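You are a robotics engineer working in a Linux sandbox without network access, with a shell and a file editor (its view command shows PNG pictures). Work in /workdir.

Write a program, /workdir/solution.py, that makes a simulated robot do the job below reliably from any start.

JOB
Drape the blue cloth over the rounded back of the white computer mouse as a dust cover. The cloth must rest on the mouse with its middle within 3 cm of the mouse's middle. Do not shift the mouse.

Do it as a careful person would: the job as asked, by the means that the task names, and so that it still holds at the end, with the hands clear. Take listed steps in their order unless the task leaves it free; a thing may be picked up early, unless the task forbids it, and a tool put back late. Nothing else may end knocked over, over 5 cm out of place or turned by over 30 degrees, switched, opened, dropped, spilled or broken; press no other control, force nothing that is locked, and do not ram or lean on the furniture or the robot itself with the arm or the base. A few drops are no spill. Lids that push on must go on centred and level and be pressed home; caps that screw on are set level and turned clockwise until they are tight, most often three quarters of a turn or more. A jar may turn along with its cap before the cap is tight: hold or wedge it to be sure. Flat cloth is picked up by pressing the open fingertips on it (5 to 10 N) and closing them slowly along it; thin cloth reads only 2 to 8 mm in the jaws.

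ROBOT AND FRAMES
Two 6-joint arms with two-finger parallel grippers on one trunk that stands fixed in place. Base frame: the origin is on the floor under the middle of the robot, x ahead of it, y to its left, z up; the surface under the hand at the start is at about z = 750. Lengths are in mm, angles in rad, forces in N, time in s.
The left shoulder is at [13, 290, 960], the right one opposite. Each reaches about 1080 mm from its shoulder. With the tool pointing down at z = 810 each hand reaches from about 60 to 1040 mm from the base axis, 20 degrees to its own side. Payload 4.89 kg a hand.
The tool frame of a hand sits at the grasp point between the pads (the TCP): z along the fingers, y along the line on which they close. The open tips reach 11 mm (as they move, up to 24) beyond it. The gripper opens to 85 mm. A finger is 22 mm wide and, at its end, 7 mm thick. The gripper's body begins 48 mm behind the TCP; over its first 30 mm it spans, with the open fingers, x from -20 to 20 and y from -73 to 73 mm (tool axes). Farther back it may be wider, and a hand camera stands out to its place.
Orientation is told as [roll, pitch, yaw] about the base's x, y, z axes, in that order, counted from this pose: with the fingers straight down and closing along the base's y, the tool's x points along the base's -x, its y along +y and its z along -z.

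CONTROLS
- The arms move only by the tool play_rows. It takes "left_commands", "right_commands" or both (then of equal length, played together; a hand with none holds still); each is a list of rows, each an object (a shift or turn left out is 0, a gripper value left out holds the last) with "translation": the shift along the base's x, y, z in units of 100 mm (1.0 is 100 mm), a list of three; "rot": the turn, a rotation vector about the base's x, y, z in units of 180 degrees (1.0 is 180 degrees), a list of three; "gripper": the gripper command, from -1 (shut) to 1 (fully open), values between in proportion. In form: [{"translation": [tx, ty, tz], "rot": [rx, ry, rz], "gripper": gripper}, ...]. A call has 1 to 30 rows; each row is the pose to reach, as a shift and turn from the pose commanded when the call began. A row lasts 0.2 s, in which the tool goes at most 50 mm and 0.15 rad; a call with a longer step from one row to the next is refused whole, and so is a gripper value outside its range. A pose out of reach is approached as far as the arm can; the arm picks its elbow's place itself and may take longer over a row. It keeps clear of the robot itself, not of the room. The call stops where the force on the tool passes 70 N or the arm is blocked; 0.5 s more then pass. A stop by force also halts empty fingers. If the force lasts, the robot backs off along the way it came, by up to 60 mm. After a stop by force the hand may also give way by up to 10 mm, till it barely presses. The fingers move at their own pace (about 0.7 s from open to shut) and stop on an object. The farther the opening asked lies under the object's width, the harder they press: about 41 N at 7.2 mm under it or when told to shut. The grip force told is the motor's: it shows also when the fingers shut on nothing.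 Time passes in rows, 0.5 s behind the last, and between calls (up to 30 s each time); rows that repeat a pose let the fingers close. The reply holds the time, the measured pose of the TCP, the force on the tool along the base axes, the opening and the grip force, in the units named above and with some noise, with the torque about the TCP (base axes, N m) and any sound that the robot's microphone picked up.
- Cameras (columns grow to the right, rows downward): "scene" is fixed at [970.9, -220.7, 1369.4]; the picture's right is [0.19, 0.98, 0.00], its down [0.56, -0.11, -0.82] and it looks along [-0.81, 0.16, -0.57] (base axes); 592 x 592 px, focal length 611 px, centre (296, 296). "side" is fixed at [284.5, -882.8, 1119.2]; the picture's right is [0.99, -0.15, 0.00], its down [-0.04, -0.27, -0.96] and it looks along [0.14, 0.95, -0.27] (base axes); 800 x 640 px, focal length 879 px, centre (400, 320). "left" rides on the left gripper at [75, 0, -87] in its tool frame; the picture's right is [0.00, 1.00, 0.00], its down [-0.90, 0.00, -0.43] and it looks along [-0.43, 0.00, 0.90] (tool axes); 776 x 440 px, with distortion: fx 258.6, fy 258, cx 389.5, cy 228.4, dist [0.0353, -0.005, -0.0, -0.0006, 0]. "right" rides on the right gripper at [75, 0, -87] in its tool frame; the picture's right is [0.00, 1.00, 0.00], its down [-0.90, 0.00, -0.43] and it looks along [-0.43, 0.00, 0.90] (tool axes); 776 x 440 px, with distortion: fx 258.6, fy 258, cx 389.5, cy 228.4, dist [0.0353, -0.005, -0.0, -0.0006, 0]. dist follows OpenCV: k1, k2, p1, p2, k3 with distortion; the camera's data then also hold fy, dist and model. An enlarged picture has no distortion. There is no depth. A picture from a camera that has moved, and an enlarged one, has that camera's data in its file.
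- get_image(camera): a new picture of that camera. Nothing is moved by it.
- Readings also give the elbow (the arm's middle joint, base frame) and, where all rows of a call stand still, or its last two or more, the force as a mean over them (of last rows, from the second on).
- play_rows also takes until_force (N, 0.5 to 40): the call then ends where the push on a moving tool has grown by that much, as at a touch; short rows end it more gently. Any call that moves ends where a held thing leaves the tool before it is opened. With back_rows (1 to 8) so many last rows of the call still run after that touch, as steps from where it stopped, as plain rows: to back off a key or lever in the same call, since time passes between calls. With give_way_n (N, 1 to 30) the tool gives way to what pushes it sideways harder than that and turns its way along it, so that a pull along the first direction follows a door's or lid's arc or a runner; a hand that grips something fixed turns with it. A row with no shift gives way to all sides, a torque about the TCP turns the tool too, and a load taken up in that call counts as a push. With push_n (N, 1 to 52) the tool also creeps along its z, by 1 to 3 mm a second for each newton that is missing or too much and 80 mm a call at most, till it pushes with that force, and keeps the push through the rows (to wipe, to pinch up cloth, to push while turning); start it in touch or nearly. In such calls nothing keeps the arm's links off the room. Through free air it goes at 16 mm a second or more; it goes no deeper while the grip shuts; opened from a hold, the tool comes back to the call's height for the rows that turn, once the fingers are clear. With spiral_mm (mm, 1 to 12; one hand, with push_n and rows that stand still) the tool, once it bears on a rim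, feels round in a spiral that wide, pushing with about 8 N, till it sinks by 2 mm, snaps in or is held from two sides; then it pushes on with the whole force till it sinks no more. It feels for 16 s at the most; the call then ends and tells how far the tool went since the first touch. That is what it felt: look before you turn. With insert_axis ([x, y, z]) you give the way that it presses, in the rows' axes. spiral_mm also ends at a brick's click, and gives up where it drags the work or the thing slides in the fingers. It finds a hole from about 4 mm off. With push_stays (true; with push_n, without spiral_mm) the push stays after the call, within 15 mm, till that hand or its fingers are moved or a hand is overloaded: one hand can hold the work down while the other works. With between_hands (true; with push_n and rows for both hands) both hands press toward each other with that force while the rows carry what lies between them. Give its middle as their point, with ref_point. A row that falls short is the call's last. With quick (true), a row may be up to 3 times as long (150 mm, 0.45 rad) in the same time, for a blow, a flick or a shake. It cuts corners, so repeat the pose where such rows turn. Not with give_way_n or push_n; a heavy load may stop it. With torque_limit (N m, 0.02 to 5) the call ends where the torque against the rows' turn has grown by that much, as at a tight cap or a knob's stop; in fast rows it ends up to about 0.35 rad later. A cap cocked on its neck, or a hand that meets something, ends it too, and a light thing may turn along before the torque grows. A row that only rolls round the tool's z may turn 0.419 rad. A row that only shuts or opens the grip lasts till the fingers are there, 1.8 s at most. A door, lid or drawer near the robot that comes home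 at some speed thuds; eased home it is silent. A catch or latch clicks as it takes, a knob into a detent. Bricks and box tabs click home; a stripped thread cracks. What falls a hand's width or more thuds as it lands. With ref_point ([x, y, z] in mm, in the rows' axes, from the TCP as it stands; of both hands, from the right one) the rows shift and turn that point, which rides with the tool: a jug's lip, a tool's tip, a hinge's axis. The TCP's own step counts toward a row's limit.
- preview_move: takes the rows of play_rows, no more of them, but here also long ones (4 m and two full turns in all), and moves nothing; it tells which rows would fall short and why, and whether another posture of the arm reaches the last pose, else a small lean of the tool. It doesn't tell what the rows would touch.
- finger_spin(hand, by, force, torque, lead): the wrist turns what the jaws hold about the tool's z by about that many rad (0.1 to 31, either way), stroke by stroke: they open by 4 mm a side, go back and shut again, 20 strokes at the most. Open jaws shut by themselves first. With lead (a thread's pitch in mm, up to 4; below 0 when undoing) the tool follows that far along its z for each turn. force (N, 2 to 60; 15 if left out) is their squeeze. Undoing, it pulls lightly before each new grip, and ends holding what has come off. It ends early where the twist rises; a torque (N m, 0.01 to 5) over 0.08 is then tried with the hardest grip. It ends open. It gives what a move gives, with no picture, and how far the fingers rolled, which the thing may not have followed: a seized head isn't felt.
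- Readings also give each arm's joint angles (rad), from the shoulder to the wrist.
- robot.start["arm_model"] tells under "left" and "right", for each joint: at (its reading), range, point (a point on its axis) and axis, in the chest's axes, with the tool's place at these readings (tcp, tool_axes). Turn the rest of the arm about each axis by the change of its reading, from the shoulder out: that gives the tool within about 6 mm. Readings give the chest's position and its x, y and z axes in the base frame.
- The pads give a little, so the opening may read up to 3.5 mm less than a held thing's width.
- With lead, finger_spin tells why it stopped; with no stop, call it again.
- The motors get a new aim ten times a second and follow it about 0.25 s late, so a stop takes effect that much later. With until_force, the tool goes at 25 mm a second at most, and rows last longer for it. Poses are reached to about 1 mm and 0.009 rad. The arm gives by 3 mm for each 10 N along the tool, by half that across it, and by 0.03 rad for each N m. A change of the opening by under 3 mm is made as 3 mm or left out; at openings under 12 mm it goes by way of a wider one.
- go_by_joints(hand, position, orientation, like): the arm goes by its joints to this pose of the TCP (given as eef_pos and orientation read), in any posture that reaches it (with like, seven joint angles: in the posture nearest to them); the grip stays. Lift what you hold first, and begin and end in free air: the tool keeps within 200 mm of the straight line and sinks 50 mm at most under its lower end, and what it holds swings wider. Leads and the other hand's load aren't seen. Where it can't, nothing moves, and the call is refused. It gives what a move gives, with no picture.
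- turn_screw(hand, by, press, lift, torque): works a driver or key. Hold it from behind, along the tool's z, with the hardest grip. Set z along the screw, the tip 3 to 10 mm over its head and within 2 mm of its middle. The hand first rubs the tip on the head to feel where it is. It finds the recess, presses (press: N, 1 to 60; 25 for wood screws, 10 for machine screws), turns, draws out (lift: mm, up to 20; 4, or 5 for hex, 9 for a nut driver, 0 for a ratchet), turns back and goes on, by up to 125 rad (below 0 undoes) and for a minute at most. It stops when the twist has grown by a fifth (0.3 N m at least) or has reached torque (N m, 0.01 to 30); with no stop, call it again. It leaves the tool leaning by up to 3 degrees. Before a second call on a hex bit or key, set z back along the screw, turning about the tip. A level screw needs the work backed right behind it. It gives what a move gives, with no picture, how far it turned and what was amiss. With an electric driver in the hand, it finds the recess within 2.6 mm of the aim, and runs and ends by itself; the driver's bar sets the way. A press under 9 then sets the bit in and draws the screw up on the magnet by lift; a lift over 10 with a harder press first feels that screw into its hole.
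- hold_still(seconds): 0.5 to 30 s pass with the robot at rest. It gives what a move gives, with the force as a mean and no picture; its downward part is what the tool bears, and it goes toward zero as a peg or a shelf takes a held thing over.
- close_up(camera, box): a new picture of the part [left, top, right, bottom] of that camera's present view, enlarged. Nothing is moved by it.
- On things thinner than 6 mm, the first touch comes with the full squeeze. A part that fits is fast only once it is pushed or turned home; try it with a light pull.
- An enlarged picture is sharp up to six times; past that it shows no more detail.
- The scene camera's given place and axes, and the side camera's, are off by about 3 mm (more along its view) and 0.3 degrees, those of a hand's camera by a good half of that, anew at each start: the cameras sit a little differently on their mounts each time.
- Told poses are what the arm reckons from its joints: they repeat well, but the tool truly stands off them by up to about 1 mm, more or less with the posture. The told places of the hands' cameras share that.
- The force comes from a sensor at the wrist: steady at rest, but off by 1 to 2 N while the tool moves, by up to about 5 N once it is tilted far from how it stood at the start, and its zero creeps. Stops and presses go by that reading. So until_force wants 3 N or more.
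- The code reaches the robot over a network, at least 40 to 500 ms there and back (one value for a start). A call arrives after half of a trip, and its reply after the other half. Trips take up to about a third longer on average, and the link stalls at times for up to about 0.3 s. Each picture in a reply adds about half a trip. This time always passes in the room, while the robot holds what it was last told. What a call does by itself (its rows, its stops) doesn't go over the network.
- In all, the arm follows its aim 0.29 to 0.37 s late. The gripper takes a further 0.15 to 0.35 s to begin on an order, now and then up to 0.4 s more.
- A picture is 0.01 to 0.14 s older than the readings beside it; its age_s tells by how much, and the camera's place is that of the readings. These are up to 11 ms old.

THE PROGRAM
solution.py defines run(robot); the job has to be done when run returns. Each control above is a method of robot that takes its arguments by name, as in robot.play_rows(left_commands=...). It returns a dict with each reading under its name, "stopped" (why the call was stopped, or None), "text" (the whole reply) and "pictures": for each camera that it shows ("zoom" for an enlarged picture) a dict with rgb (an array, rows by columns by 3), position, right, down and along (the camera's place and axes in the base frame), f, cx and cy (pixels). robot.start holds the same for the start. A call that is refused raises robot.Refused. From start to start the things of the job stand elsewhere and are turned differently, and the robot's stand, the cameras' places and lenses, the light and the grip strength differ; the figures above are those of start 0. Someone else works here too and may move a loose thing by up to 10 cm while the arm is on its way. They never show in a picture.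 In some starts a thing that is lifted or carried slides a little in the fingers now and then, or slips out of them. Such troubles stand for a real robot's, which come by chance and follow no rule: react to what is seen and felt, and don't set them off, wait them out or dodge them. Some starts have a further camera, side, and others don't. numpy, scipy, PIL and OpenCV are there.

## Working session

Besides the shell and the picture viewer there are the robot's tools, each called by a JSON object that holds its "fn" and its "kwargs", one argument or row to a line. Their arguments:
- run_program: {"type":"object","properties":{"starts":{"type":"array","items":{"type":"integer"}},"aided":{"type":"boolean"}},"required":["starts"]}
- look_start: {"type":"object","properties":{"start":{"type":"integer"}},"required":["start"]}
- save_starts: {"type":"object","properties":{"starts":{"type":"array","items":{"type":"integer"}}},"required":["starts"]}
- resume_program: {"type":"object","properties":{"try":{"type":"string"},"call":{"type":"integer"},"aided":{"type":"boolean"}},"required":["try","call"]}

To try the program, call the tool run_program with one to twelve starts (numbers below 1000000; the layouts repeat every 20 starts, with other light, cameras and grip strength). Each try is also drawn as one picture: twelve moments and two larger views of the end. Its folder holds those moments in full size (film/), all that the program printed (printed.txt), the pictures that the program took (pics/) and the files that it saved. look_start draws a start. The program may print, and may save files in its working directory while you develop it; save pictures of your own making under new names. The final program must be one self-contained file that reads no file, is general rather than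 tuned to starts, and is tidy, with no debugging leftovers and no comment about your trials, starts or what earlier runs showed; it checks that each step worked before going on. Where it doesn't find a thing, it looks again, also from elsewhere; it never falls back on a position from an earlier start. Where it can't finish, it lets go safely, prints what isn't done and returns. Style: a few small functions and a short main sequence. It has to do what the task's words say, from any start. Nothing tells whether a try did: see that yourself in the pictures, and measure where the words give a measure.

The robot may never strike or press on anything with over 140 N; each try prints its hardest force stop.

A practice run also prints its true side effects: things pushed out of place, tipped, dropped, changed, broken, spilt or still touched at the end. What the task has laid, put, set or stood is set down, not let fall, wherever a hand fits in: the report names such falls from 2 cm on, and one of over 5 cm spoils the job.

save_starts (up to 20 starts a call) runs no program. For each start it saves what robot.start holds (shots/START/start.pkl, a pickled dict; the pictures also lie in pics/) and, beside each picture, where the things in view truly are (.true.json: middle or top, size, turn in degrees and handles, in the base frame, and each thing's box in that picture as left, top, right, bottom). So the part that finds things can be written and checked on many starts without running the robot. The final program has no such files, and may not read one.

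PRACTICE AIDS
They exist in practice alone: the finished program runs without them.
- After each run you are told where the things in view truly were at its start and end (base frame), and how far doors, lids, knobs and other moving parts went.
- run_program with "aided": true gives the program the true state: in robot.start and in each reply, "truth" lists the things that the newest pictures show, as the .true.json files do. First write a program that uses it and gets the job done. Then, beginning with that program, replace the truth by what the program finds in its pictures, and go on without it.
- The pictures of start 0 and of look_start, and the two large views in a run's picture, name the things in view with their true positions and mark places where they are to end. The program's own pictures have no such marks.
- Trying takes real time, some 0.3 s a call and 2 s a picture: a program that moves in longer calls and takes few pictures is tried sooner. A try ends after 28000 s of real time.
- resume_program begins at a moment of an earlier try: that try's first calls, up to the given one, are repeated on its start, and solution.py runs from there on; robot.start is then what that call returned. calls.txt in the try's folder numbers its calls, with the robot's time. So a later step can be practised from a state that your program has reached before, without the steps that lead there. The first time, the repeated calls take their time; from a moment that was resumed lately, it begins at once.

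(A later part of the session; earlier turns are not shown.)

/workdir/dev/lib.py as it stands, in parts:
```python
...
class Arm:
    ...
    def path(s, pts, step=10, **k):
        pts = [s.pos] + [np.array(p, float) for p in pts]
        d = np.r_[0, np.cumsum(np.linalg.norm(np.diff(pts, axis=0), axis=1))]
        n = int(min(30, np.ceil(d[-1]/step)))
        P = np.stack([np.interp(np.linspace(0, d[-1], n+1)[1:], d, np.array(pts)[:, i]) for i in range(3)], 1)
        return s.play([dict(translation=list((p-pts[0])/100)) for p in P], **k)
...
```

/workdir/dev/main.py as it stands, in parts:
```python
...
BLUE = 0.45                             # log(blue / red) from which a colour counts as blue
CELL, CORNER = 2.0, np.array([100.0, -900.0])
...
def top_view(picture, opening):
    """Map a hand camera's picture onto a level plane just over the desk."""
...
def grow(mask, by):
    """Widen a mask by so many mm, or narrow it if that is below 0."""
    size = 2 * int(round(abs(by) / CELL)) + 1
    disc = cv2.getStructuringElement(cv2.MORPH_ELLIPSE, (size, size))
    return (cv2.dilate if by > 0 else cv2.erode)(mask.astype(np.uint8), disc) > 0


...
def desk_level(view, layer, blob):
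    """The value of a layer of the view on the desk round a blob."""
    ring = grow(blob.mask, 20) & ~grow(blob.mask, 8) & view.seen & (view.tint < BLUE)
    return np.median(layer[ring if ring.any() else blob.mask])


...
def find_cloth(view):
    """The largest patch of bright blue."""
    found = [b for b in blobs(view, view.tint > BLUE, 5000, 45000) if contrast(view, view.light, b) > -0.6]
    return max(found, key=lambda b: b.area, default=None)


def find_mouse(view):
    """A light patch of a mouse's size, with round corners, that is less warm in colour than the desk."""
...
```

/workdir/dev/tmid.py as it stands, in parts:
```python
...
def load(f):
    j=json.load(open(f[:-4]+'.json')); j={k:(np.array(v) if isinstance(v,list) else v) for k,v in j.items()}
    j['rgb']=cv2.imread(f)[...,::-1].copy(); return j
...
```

{"fn": "run_program", "kwargs": {
  "starts": [6,9,11,12,13],
  "aided": true
}}

```text
start 6: the program ran to its end; ended at 92 s after 44 calls; force stops 0; side effects: none; picture: runs/017_start6/film.png
truly, at the start (base frame, mm): microfibre cloth middle [404.0, -212.0, 753.0], its own corners [[316.0, -150.0, 757.0], [342.0, -295.0, 753.0], [487.0, -272.0, 756.0], [461.0, -127.0, 753.0]], 100% lying open; computer mouse middle [350.0, 40.0, 762.0], turned -90.0 degrees; fisheye lens middle [651.0, -42.0, 835.0], turned -90.0 degrees; focus ring middle [651.0, -42.0, 824.0], turned to 60.0 degrees (shut 0.0, open 120.0); camera antenna middle [638.0, -50.0, 817.0], turned to 1.3 degrees (shut 0.0, open 90.0); door camera middle [651.0, -42.0, 792.0], turned -152.0 degrees; right arrow key middle [614.0, 176.0, 759.0], slid to -0.0 (shut 0.0, open 2.0); rear cover middle [651.0, -42.0, 768.0], turned -152.0 degrees;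 down arrow key middle [602.0, 191.0, 759.0], slid to -0.0 (shut 0.0, open 2.0); right shift key middle [626.0, 195.0, 759.0], slid to -0.0 (shut 0.0, open 2.0); up arrow key middle [610.0, 195.0, 759.0], slid to -0.0 (shut 0.0, open 2.0); enter key middle [645.0, 198.0, 759.0], slid to -0.0 (shut 0.0, open 2.0); backslash key middle [666.0, 200.0, 759.0], slid to -0.0 (shut 0.0, open 2.0); left arrow key middle [598.0, 210.0, 759.0], slid to -0.0 (shut 0.0, open 2.0); slash key middle [613.0, 223.0, 759.0], slid to -0.0 (shut 0.0, open 2.0); close-bracket key middle [657.0, 217.0, 759.0], slid to -0.0 (shut 0.0, open 2.0)
truly, at the end (base frame, mm): microfibre cloth middle [378.0, 29.0, 763.0], its own corners [[310.0, 104.0, 755.0], [303.0, -26.0, 753.0], [437.0, -52.0, 755.0], [450.0, 94.0, 753.0]], 91% lying open; computer mouse middle [377.0, 28.0, 762.0], turned -86.0 degrees; scroll wheel middle [380.0, -8.0, 764.0], turned to 0.0 degrees (shut 0.0, open 360.0); right mouse button middle [367.0, -3.0, 763.0], turned to -0.0 degrees (shut 0.0, open 2.0); left mouse button middle [391.0, -1.0, 763.0], turned to -0.0 degrees (shut 0.0, open 2.0); left control key middle [504.0, 408.0, 759.0], slid to -0.0 (shut 0.0, open 2.0); function key middle [512.0, 391.0, 759.0], slid to -0.0 (shut 0.0, open 2.0); left shift key middle [526.0, 405.0, 759.0], slid to -0.0 (shut 0.0, open 2.0); caps lock key middle [541.0, 418.0, 759.0], slid to -0.0 (shut 0.0, open 2.0); carton lid middle [515.0, 600.0, 761.0], turned -96.0 degrees; menu key middle [520.0, 374.0, 759.0], slid to -0.0 (shut 0.0, open 2.0); tab key middle [557.0, 428.0, 759.0], slid to -0.0 (shut 0.0, open 2.0); backtick key middle [572.0, 441.0, 759.0], slid to -0.0 (shut 0.0, open 2.0); letter z key middle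 [539.0, 377.0, 759.0], slid to -0.0 (shut 0.0, open 2.0); letter a key middle [552.0, 394.0, 759.0], slid to -0.0 (shut 0.0, open 2.0); letter q key middle [568.0, 407.0, 759.0], slid to -0.0 (shut 0.0, open 2.0)
truly, parts that move: focus ring turns from 0 (shut) to 120 (open) degrees: 60 at the start, 60 to 60 on the way, 60 at the end; camera antenna turns from 0 (shut) to 90 (open) degrees: 1.3 at the start, 1.3 to 1.3 on the way, 1.3 at the end; right arrow key slides from 0 (shut) to 2 (open) mm: -0 at the start, -0 to -0 on the way, -0 at the end; down arrow key slides from 0 (shut) to 2 (open) mm: -0 at the start, -0 to -0 on the way, -0 at the end; right shift key slides from 0 (shut) to 2 (open) mm: -0 at the start, -0 to -0 on the way, -0 at the end; up arrow key slides from 0 (shut) to 2 (open) mm: -0 at the start, -0 to -0 on the way, -0 at the end; enter key slides from 0 (shut) to 2 (open) mm: -0 at the start, -0 to -0 on the way, -0 at the end; backslash key slides from 0 (shut) to 2 (open) mm: -0 at the start, -0 to -0 on the way, -0 at the end
mouse [353.  37.] 6320.0 [114.  60.] 90 
cloth [ 406. -214.] 20760.0 [149. 148.] 9 open
  pinch [ 359. -222.] [-0.99 -0.16] 47 True
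Looking again: stopped in row 5 (right hand): the held thing left the tool; the commanded pose is now the measured one.
cloth [ 406. -214.] 20792.0 [149. 148.] 9 open
  pinch [ 359. -222.] [-0.99 -0.16] 47 True
cloth [383.  27.] 18340.0 [150. 139.] 87 open
Done: the cloth lies over the mouse.

start 9: the program ran to its end; ended at 73 s after 43 calls; force stops 0; side effects: mouse was pushed out of place; picture: runs/017_start9/film.png
truly, at the start (base frame, mm): microfibre cloth middle [404.0, -212.0, 753.0], its own corners [[316.0, -150.0, 757.0], [342.0, -295.0, 753.0], [487.0, -272.0, 756.0], [461.0, -127.0, 753.0]], 100% lying open; computer mouse middle [350.0, 40.0, 762.0], turned -90.0 degrees; fisheye lens middle [651.0, -42.0, 835.0], turned -90.0 degrees; focus ring middle [651.0, -42.0, 824.0], turned to 60.0 degrees (shut 0.0, open 120.0); camera antenna middle [638.0, -50.0, 817.0], turned to 1.3 degrees (shut 0.0, open 90.0); door camera middle [651.0, -42.0, 792.0], turned -152.0 degrees; rear cover middle [651.0, -42.0, 768.0], turned -152.0 degrees; right arrow key middle [614.0, 176.0, 759.0], slid to -0.0 (shut 0.0, open 2.0); down arrow key middle [602.0, 191.0, 759.0], slid to -0.0 (shut 0.0, open 2.0); right shift key middle [626.0, 195.0, 759.0], slid to -0.0 (shut 0.0, open 2.0); up arrow key middle [610.0, 195.0, 759.0], slid to -0.0 (shut 0.0, open 2.0); enter key middle [645.0, 199.0, 759.0], slid to -0.0 (shut 0.0, open 2.0); big usb plug middle [653.0, -83.0, 754.0], turned -19.0 degrees; backslash key middle [665.0, 200.0, 759.0], slid to -0.0 (shut 0.0, open 2.0); left arrow key middle [598.0, 210.0, 759.0], slid to -0.0 (shut 0.0, open 2.0); close-bracket key middle [657.0, 217.0, 759.0], slid to -0.0 (shut 0.0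, open 2.0)
truly, at the end (base frame, mm): microfibre cloth middle [270.0, 105.0, 762.0], its own corners [[262.0, 208.0, 754.0], [171.0, 98.0, 752.0], [275.0, 5.0, 755.0], [365.0, 120.0, 753.0]], 97% lying open; computer mouse middle [273.0, 112.0, 762.0], turned -119.0 degrees; right mouse button middle [247.0, 91.0, 763.0], turned to -0.0 degrees (shut 0.0, open 2.0); scroll wheel middle [255.0, 80.0, 764.0], turned to 0.0 degrees (shut 0.0, open 360.0); left mouse button middle [269.0, 80.0, 763.0], turned to -0.0 degrees (shut 0.0, open 2.0); left control key middle [504.0, 408.0, 759.0], slid to -0.0 (shut 0.0, open 2.0); function key middle [512.0, 391.0, 759.0], slid to -0.0 (shut 0.0, open 2.0); left shift key middle [526.0, 406.0, 759.0], slid to -0.0 (shut 0.0, open 2.0); caps lock key middle [541.0, 418.0, 759.0], slid to -0.0 (shut 0.0, open 2.0); carton lid middle [515.0, 600.0, 761.0], turned -96.0 degrees; menu key middle [520.0, 374.0, 759.0], slid to -0.0 (shut 0.0, open 2.0); tab key middle [557.0, 428.0, 759.0], slid to -0.0 (shut 0.0, open 2.0); letter z key middle [539.0, 378.0, 759.0], slid to -0.0 (shut 0.0, open 2.0); backtick key middle [572.0, 441.0, 759.0], slid to -0.0 (shut 0.0, open 2.0); letter a key middle [552.0, 394.0, 759.0], slid to -0.0 (shut 0.0, open 2.0); letter q key middle [567.0, 407.0, 759.0], slid to -0.0 (shut 0.0, open 2.0)
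truly, parts that move: focus ring turns from 0 (shut) to 120 (open) degrees: 60 at the start, 60 to 60 on the way, 60 at the end; camera antenna turns from 0 (shut) to 90 (open) degrees: 1.3 at the start, 1.3 to 1.3 on the way, 1.3 at the end; right arrow key slides from 0 (shut) to 2 (open) mm: -0 at the start, -0 to -0 on the way, -0 at the end; down arrow key slides from 0 (shut) to 2 (open) mm: -0 at the start, -0 to -0 on the way, -0 at the end; right shift key slides from 0 (shut) to 2 (open) mm: -0 at the start, -0 to -0 on the way, -0 at the end; up arrow key slides from 0 (shut) to 2 (open) mm: -0 at the start, -0 to -0 on the way, -0 at the end; enter key slides from 0 (shut) to 2 (open) mm: -0 at the start, -0 to -0 on the way, -0 at the end; backslash key slides from 0 (shut) to 2 (open) mm: -0 at the start, -0 to -0 on the way, -0 at the end
mouse [348.  40.] 6476.0 [114.  60.] 90 
cloth [ 402. -213.] 21548.0 [153. 150.] 101 open
  pinch [ 354. -222.] [-0.98 -0.2 ] 49 True
  INJECT (-70, 70, -0.5)
cloth [267. 105.] 20188.0 [160. 144.] 53 open
Done: the cloth lies over the mouse.

start 11: the program ran to its end; ended at 79 s after 43 calls; force stops 0; side effects: mouse was pushed out of place; picture: runs/017_start11/film.png
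truly, at the start (base frame, mm): microfibre cloth middle [404.0, -212.0, 753.0], its own corners [[316.0, -150.0, 757.0], [342.0, -295.0, 753.0], [487.0, -272.0, 756.0], [461.0, -127.0, 753.0]], 100% lying open; computer mouse middle [350.0, 40.0, 762.0], turned -90.0 degrees; power bank button middle [576.0, -584.0, 773.0], slid to -0.0 (shut 0.0, open 2.0); power bank middle [571.0, -556.0, 761.0], turned -20.0 degrees; fisheye lens middle [651.0, -42.0, 835.0], turned -90.0 degrees; right arrow key middle [614.0, 176.0, 759.0], slid to -0.0 (shut 0.0, open 2.0); down arrow key middle [602.0, 191.0, 759.0], slid to -0.0 (shut 0.0, open 2.0); up arrow key middle [610.0, 195.0, 759.0], slid to -0.0 (shut 0.0, open 2.0); left arrow key middle [598.0, 210.0, 759.0], slid to -0.0 (shut 0.0, open 2.0); focus ring middle [651.0, -42.0, 824.0], turned to 60.0 degrees (shut 0.0, open 120.0); right shift key middle [626.0, 195.0, 759.0], slid to -0.0 (shut 0.0, open 2.0); right control key middle [590.0, 227.0, 759.0], slid to -0.0 (shut 0.0, open 2.0); slash key middle [613.0, 223.0, 759.0], slid to -0.0 (shut 0.0, open 2.0); camera antenna middle [638.0, -50.0, 817.0], turned to 1.3 degrees (shut 0.0, open 90.0); enter key middle [645.0, 198.0, 759.0], slid to -0.0 (shut 0.0, open 2.0); right alt key middle [580.0, 247.0, 759.0], slid to -0.0 (shut 0.0, open 2.0)
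truly, at the end (base frame, mm): microfibre cloth middle [442.0, 42.0, 762.0], its own corners [[406.0, 141.0, 755.0], [349.0, 8.0, 753.0], [474.0, -52.0, 756.0], [533.0, 81.0, 753.0]], 97% lying open; computer mouse middle [448.0, 42.0, 762.0], turned -107.0 degrees; right mouse button middle [428.0, 16.0, 763.0], turned to -0.0 degrees (shut 0.0, open 2.0); left mouse button middle [451.0, 10.0, 763.0], turned to -0.0 degrees (shut 0.0, open 2.0); left control key middle [504.0, 408.0, 759.0], slid to -0.0 (shut 0.0, open 2.0); function key middle [512.0, 391.0, 759.0], slid to -0.0 (shut 0.0, open 2.0); left shift key middle [526.0, 405.0, 759.0], slid to -0.0 (shut 0.0, open 2.0); fisheye lens middle [651.0, -42.0, 835.0], turned -90.0 degrees; caps lock key middle [541.0, 418.0, 759.0], slid to -0.0 (shut 0.0, open 2.0); carton lid middle [515.0, 600.0, 761.0], turned -96.0 degrees; camera antenna middle [638.0, -50.0, 817.0], turned to 1.3 degrees (shut 0.0, open 90.0); menu key middle [520.0, 374.0, 759.0], slid to -0.0 (shut 0.0, open 2.0); tab key middle [557.0, 428.0, 759.0], slid to -0.0 (shut 0.0, open 2.0); focus ring middle [651.0, -42.0, 824.0], turned to 60.0 degrees (shut 0.0, open 120.0); letter z key middle [539.0, 377.0, 759.0], slid to -0.0 (shut 0.0, open 2.0); backtick key middle [572.0, 441.0, 759.0], slid to -0.0 (shut 0.0, open 2.0)
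truly, parts that move: power bank button slides from 0 (shut) to 2 (open) mm: -0 at the start, -0 to -0 on the way, -0 at the end; right arrow key slides from 0 (shut) to 2 (open) mm: -0 at the start, -0 to -0 on the way, -0 at the end; down arrow key slides from 0 (shut) to 2 (open) mm: -0 at the start, -0 to -0 on the way, -0 at the end; up arrow key slides from 0 (shut) to 2 (open) mm: -0 at the start, -0 to -0 on the way, -0 at the end; left arrow key slides from 0 (shut) to 2 (open) mm: -0 at the start, -0 to -0 on the way, -0 at the end; focus ring turns from 0 (shut) to 120 (open) degrees: 60 at the start, 60 to 60 on the way, 60 at the end; right shift key slides from 0 (shut) to 2 (open) mm: -0 at the start, -0 to -0 on the way, -0 at the end; right control key slides from 0 (shut) to 2 (open) mm: -0 at the start, -0 to -0 on the way, -0 at the end
mouse [351.  41.] 6440.0 [114.  60.] 90 
cloth [ 405. -213.] 21700.0 [152. 152.] 9 open
  pinch [ 356. -221.] [-0.99 -0.16] 49 True
  INJECT (100, 0, -0.3)
cloth [443.  42.] 20320.0 [155. 144.] 65 open
Done: the cloth lies over the mouse.

start 12: the program ran to its end; ended at 62 s after 32 calls; force stops 0; side effects: none; picture: runs/017_start12/film.png
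truly, at the start (base frame, mm): microfibre cloth middle [404.0, -212.0, 753.0], its own corners [[316.0, -150.0, 757.0], [342.0, -295.0, 753.0], [487.0, -272.0, 756.0], [461.0, -127.0, 753.0]], 100% lying open; computer mouse middle [350.0, 40.0, 762.0], turned -90.0 degrees; caution sign middle [798.0, -394.0, 810.0], turned -136.0 degrees; power bank button middle [576.0, -584.0, 773.0], slid to -0.0 (shut 0.0, open 2.0); power bank middle [571.0, -556.0, 761.0], turned -20.0 degrees; back leaf middle [819.0, -415.0, 810.0], turned to 28.0 degrees (shut 0.0, open 28.0); down arrow key middle [602.0, 191.0, 759.0], slid to -0.0 (shut 0.0, open 2.0); right arrow key middle [614.0, 176.0, 759.0], slid to -0.0 (shut 0.0, open 2.0); fisheye lens middle [651.0, -42.0, 835.0], turned -90.0 degrees; up arrow key middle [610.0, 195.0, 759.0], slid to -0.0 (shut 0.0, open 2.0); left arrow key middle [598.0, 210.0, 759.0], slid to -0.0 (shut 0.0, open 2.0); right shift key middle [626.0, 195.0, 759.0], slid to -0.0 (shut 0.0, open 2.0); right control key middle [590.0, 227.0, 759.0], slid to -0.0 (shut 0.0, open 2.0); focus ring middle [651.0, -42.0, 824.0], turned to 60.0 degrees (shut 0.0, open 120.0); slash key middle [613.0, 223.0, 759.0], slid to -0.0 (shut 0.0, open 2.0); right alt key middle [580.0, 247.0, 759.0], slid to -0.0 (shut 0.0, open 2.0)
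truly, at the end (base frame, mm): microfibre cloth middle [355.0, 41.0, 762.0], its own corners [[287.0, 118.0, 754.0], [280.0, -22.0, 753.0], [417.0, -37.0, 756.0], [425.0, 109.0, 753.0]], 96% lying open; computer mouse middle [350.0, 40.0, 762.0], turned -90.0 degrees; right mouse button middle [338.0, 10.0, 763.0], turned to -0.0 degrees (shut 0.0, open 2.0); left mouse button middle [362.0, 10.0, 763.0], turned to -0.0 degrees (shut 0.0, open 2.0); left control key middle [504.0, 408.0, 759.0], slid to -0.0 (shut 0.0, open 2.0); function key middle [512.0, 391.0, 759.0], slid to -0.0 (shut 0.0, open 2.0); left shift key middle [526.0, 405.0, 759.0], slid to -0.0 (shut 0.0, open 2.0); caps lock key middle [541.0, 418.0, 759.0], slid to -0.0 (shut 0.0, open 2.0); carton lid middle [515.0, 600.0, 761.0], turned -96.0 degrees; menu key middle [520.0, 374.0, 759.0], slid to -0.0 (shut 0.0, open 2.0); tab key middle [557.0, 428.0, 759.0], slid to -0.0 (shut 0.0, open 2.0); letter z key middle [539.0, 377.0, 759.0], slid to -0.0 (shut 0.0, open 2.0); backtick key middle [572.0, 441.0, 759.0], slid to -0.0 (shut 0.0, open 2.0); letter a key middle [552.0, 394.0, 759.0], slid to -0.0 (shut 0.0, open 2.0); letter q key middle [568.0, 407.0, 759.0], slid to -0.0 (shut 0.0, open 2.0); left alt key middle [529.0, 354.0, 759.0], slid to -0.0 (shut 0.0, open 2.0)
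truly, parts that move: power bank button slides from 0 (shut) to 2 (open) mm: -0 at the start, -0 to -0 on the way, -0 at the end; back leaf turns from 0 (shut) to 28 (open) degrees: 28 at the start, 28 to 28 on the way, 28 at the end; down arrow key slides from 0 (shut) to 2 (open) mm: -0 at the start, -0 to -0 on the way, -0 at the end; right arrow key slides from 0 (shut) to 2 (open) mm: -0 at the start, -0 to -0 on the way, -0 at the end; up arrow key slides from 0 (shut) to 2 (open) mm: -0 at the start, -0 to -0 on the way, -0 at the end; left arrow key slides from 0 (shut) to 2 (open) mm: -0 at the start, -0 to -0 on the way, -0 at the end; right shift key slides from 0 (shut) to 2 (open) mm: -0 at the start, -0 to -0 on the way, -0 at the end; right control key slides from 0 (shut) to 2 (open) mm: -0 at the start, -0 to -0 on the way, -0 at the end
mouse [350.  39.] 6400.0 [114.  60.] 90 
cloth [ 404. -213.] 21504.0 [151. 151.] 9 open
  pinch [ 356. -221.] [-0.99 -0.16] 49 True
  INJECT midmove
cloth [355.  39.] 19964.0 [152. 141.] 89 open
Done: the cloth lies over the mouse.

start 13: the program ran to its end; ended at 240 s after 125 calls; force stops 0; side effects: none; picture: runs/017_start13/film.png
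truly, at the start (base frame, mm): microfibre cloth middle [404.0, -212.0, 753.0], its own corners [[316.0, -150.0, 757.0], [342.0, -295.0, 753.0], [487.0, -272.0, 756.0], [461.0, -127.0, 753.0]], 100% lying open; computer mouse middle [350.0, 40.0, 762.0], turned -90.0 degrees; fisheye lens middle [651.0, -42.0, 835.0], turned -90.0 degrees; focus ring middle [651.0, -42.0, 824.0], turned to 60.0 degrees (shut 0.0, open 120.0); camera antenna middle [638.0, -50.0, 817.0], turned to 1.3 degrees (shut 0.0, open 90.0); door camera middle [651.0, -42.0, 792.0], turned -152.0 degrees; right arrow key middle [614.0, 176.0, 759.0], slid to -0.0 (shut 0.0, open 2.0); caution sign middle [798.0, -394.0, 810.0], turned -136.0 degrees; down arrow key middle [602.0, 191.0, 759.0], slid to -0.0 (shut 0.0, open 2.0); up arrow key middle [610.0, 195.0, 759.0], slid to -0.0 (shut 0.0, open 2.0); rear cover middle [651.0, -42.0, 768.0], turned -152.0 degrees; right shift key middle [626.0, 195.0, 759.0], slid to -0.0 (shut 0.0, open 2.0); left arrow key middle [598.0, 210.0, 759.0], slid to -0.0 (shut 0.0, open 2.0); enter key middle [645.0, 198.0, 759.0], slid to -0.0 (shut 0.0, open 2.0); right control key middle [590.0, 227.0, 759.0], slid to -0.0 (shut 0.0, open 2.0); back leaf middle [819.0, -415.0, 810.0], turned to 28.0 degrees (shut 0.0, open 28.0)
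truly, at the end (base frame, mm): microfibre cloth middle [404.0, -185.0, 757.0], its own corners [[323.0, -129.0, 753.0], [338.0, -246.0, 753.0], [475.0, -254.0, 756.0], [465.0, -108.0, 753.0]], 89% lying open; computer mouse middle [350.0, 40.0, 762.0], turned -90.0 degrees; left control key middle [504.0, 408.0, 759.0], slid to -0.0 (shut 0.0, open 2.0); fisheye lens middle [651.0, -42.0, 835.0], turned -90.0 degrees; camera antenna middle [638.0, -50.0, 817.0], turned to 1.3 degrees (shut 0.0, open 90.0); function key middle [512.0, 391.0, 759.0], slid to -0.0 (shut 0.0, open 2.0); left shift key middle [526.0, 405.0, 759.0], slid to -0.0 (shut 0.0, open 2.0); caps lock key middle [541.0, 418.0, 759.0], slid to -0.0 (shut 0.0, open 2.0); carton lid middle [515.0, 600.0, 761.0], turned -96.0 degrees; focus ring middle [651.0, -42.0, 824.0], turned to 60.0 degrees (shut 0.0, open 120.0); menu key middle [520.0, 374.0, 759.0], slid to -0.0 (shut 0.0, open 2.0); tab key middle [557.0, 428.0, 759.0], slid to -0.0 (shut 0.0, open 2.0); backtick key middle [572.0, 441.0, 759.0], slid to -0.0 (shut 0.0, open 2.0); letter z key middle [539.0, 377.0, 759.0], slid to -0.0 (shut 0.0, open 2.0); letter a key middle [552.0, 394.0, 759.0], slid to -0.0 (shut 0.0, open 2.0); letter q key middle [568.0, 407.0, 759.0], slid to -0.0 (shut 0.0, open 2.0)
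truly, parts that move: focus ring turns from 0 (shut) to 120 (open) degrees: 60 at the start, 60 to 60 on the way, 60 at the end; camera antenna turns from 0 (shut) to 90 (open) degrees: 1.3 at the start, 1.3 to 1.3 on the way, 1.3 at the end; right arrow key slides from 0 (shut) to 2 (open) mm: -0 at the start, -0 to -0 on the way, -0 at the end; down arrow key slides from 0 (shut) to 2 (open) mm: -0 at the start, -0 to -0 on the way, -0 at the end; up arrow key slides from 0 (shut) to 2 (open) mm: -0 at the start, -0 to -0 on the way, -0 at the end; right shift key slides from 0 (shut) to 2 (open) mm: -0 at the start, -0 to -0 on the way, -0 at the end; left arrow key slides from 0 (shut) to 2 (open) mm: -0 at the start, -0 to -0 on the way, -0 at the end; enter key slides from 0 (shut) to 2 (open) mm: -0 at the start, -0 to -0 on the way, -0 at the end
mouse [352.  40.] 6416.0 [112.  60.] 90 
cloth [ 405. -212.] 21264.0 [150. 150.] 9 open
  INJECT clothmove
  pinch [ 356. -190.] [-0.99 -0.16] 49 True
Looking again: the cloth has been moved.
cloth [ 404. -212.] 21256.0 [151. 150.] 9 open
  pinch [ 356. -220.] [-0.99 -0.16] 49 True
Looking again: the mouse does not stay put.
cloth [ 412. -184.] 17276.0 [154. 139.] 97 open
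  pinch [ 449. -179.] [0.99 0.13] 37 True
Looking again: the cloth has been moved.
cloth [ 413. -184.] 17332.0 [153. 139.] 96 open
  pinch [ 450. -180.] [0.99 0.11] 37 True
Looking again: the cloth has been moved.
cloth [ 412. -184.] 17412.0 [154. 138.] 97 open
  pinch [ 450. -180.] [0.99 0.12] 37 True
Looking again: the cloth has been moved.
cloth [ 412. -184.] 17340.0 [152. 140.] 96 open
  pinch [ 450. -181.] [1.  0.1] 37 True
Looking again: the cloth has been moved.
cloth [ 412. -184.] 17384.0 [154. 138.] 97 open
  pinch [ 450. -180.] [0.99 0.12] 37 True
Looking again: the cloth has been moved.
cloth [ 413. -184.] 17328.0 [153. 139.] 96 open
  pinch [ 450. -180.] [0.99 0.11] 37 True
Looking again: the cloth has been moved.
cloth [ 413. -184.] 17388.0 [154. 138.] 97 open
  pinch [ 450. -180.] [0.99 0.12] 37 True
Looking again: the cloth has been moved.
cloth [ 413. -184.] 17364.0 [153. 139.] 96 open
  pinch [ 450. -180.] [0.99 0.11] 37 True
Looking again: the cloth has been moved.
cloth [ 412. -184.] 17412.0 [153. 139.] 96 open
Not done: the cloth is not draped over the mouse, as it would not come to lie in the right place.
```

```bash
cd /workdir; cat > dev/t13.py <<'E'
import sys, glob
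sys.path.insert(0,'dev')
import main
from main import *
from tmid import load
fs=sorted(glob.glob('runs/017_start13/pics/*_right.png'))
P=[(f,load(f)) for f in fs]
print([(f[-13:-10],int(p['position'][2]-837)) for f,p in P[:32]])
i=[k for k,(f,p) in enumerate(P) if abs(p['position'][2]-837-200)<4][0]
def show(v,b,patch,seen):
    wrong = ((patch & grow(b.mask, 24) & ~grow(b.mask, 8)) | (~patch & grow(b.mask, -8))) & seen
    im=cv2.cvtColor(np.clip((v.tint+1)*120,0,255).astype(np.uint8),cv2.COLOR_GRAY2BGR); im[~v.seen]//=3
    im[b.mask&~grow(b.mask,-2)]=(0,255,0); im[wrong]=(0,0,255); a,c=((b.middle-CORNER)/2).astype(int); print(wrong.sum()*4)
    return cv2.resize(im[a-60:a+60,c-60:c+60],(360,360),interpolation=0)
m=find_mouse(top_view(P[i][1],6)); v=top_view(P[i+1][1],6)
pale = v.tint > (m.tint + desk_level(v, v.tint, m)) / 2
print(m.middle,m.tint,desk_level(v,v.tint,m))
A=show(v,m,pale,v.seen&~grow(grow(v.tint>BLUE,30),-26))
j=[k for k,(f,p) in enumerate(P) if k>i and p['position'][2]>1100][-3]
c=find_cloth(top_view(P[j][1],40)); k=j+1
while P[k+1][1]['position'][2]<1100: k+=1
v=top_view(P[k][1],40); B=show(v,c,v.tint>BLUE,v.seen)
raw=lambda q:cv2.resize(q[1]['rgb'][...,::-1],(635,360))
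cv2.imwrite('dev/s.png',np.vstack([np.hstack([A,raw(P[i+1])]),np.hstack([B,raw(P[k])])]))
E
python dev/t13.py
```

```text
[('000', 277), ('006', 280), ('009', 279), ('011', 280), ('017', 111), ('022', 280), ('027', 111), ('029', 45), ('032', 26), ('037', 200), ('040', 100), ('043', 199), ('046', 100), ('049', 200), ('052', 100), ('055', 200), ('058', 100), ('061', 199), ('064', 100), ('078', 280), ('083', 110), ('088', 280), ('092', 110), ('097', 280), ('102', 110), ('107', 280), ('112', 110), ('116', 280), ('121', 110), ('126', 280), ('131', 110), ('135', 280)]
[350.97290789  42.03491872] -0.023715613 -0.63656926
324
400
```

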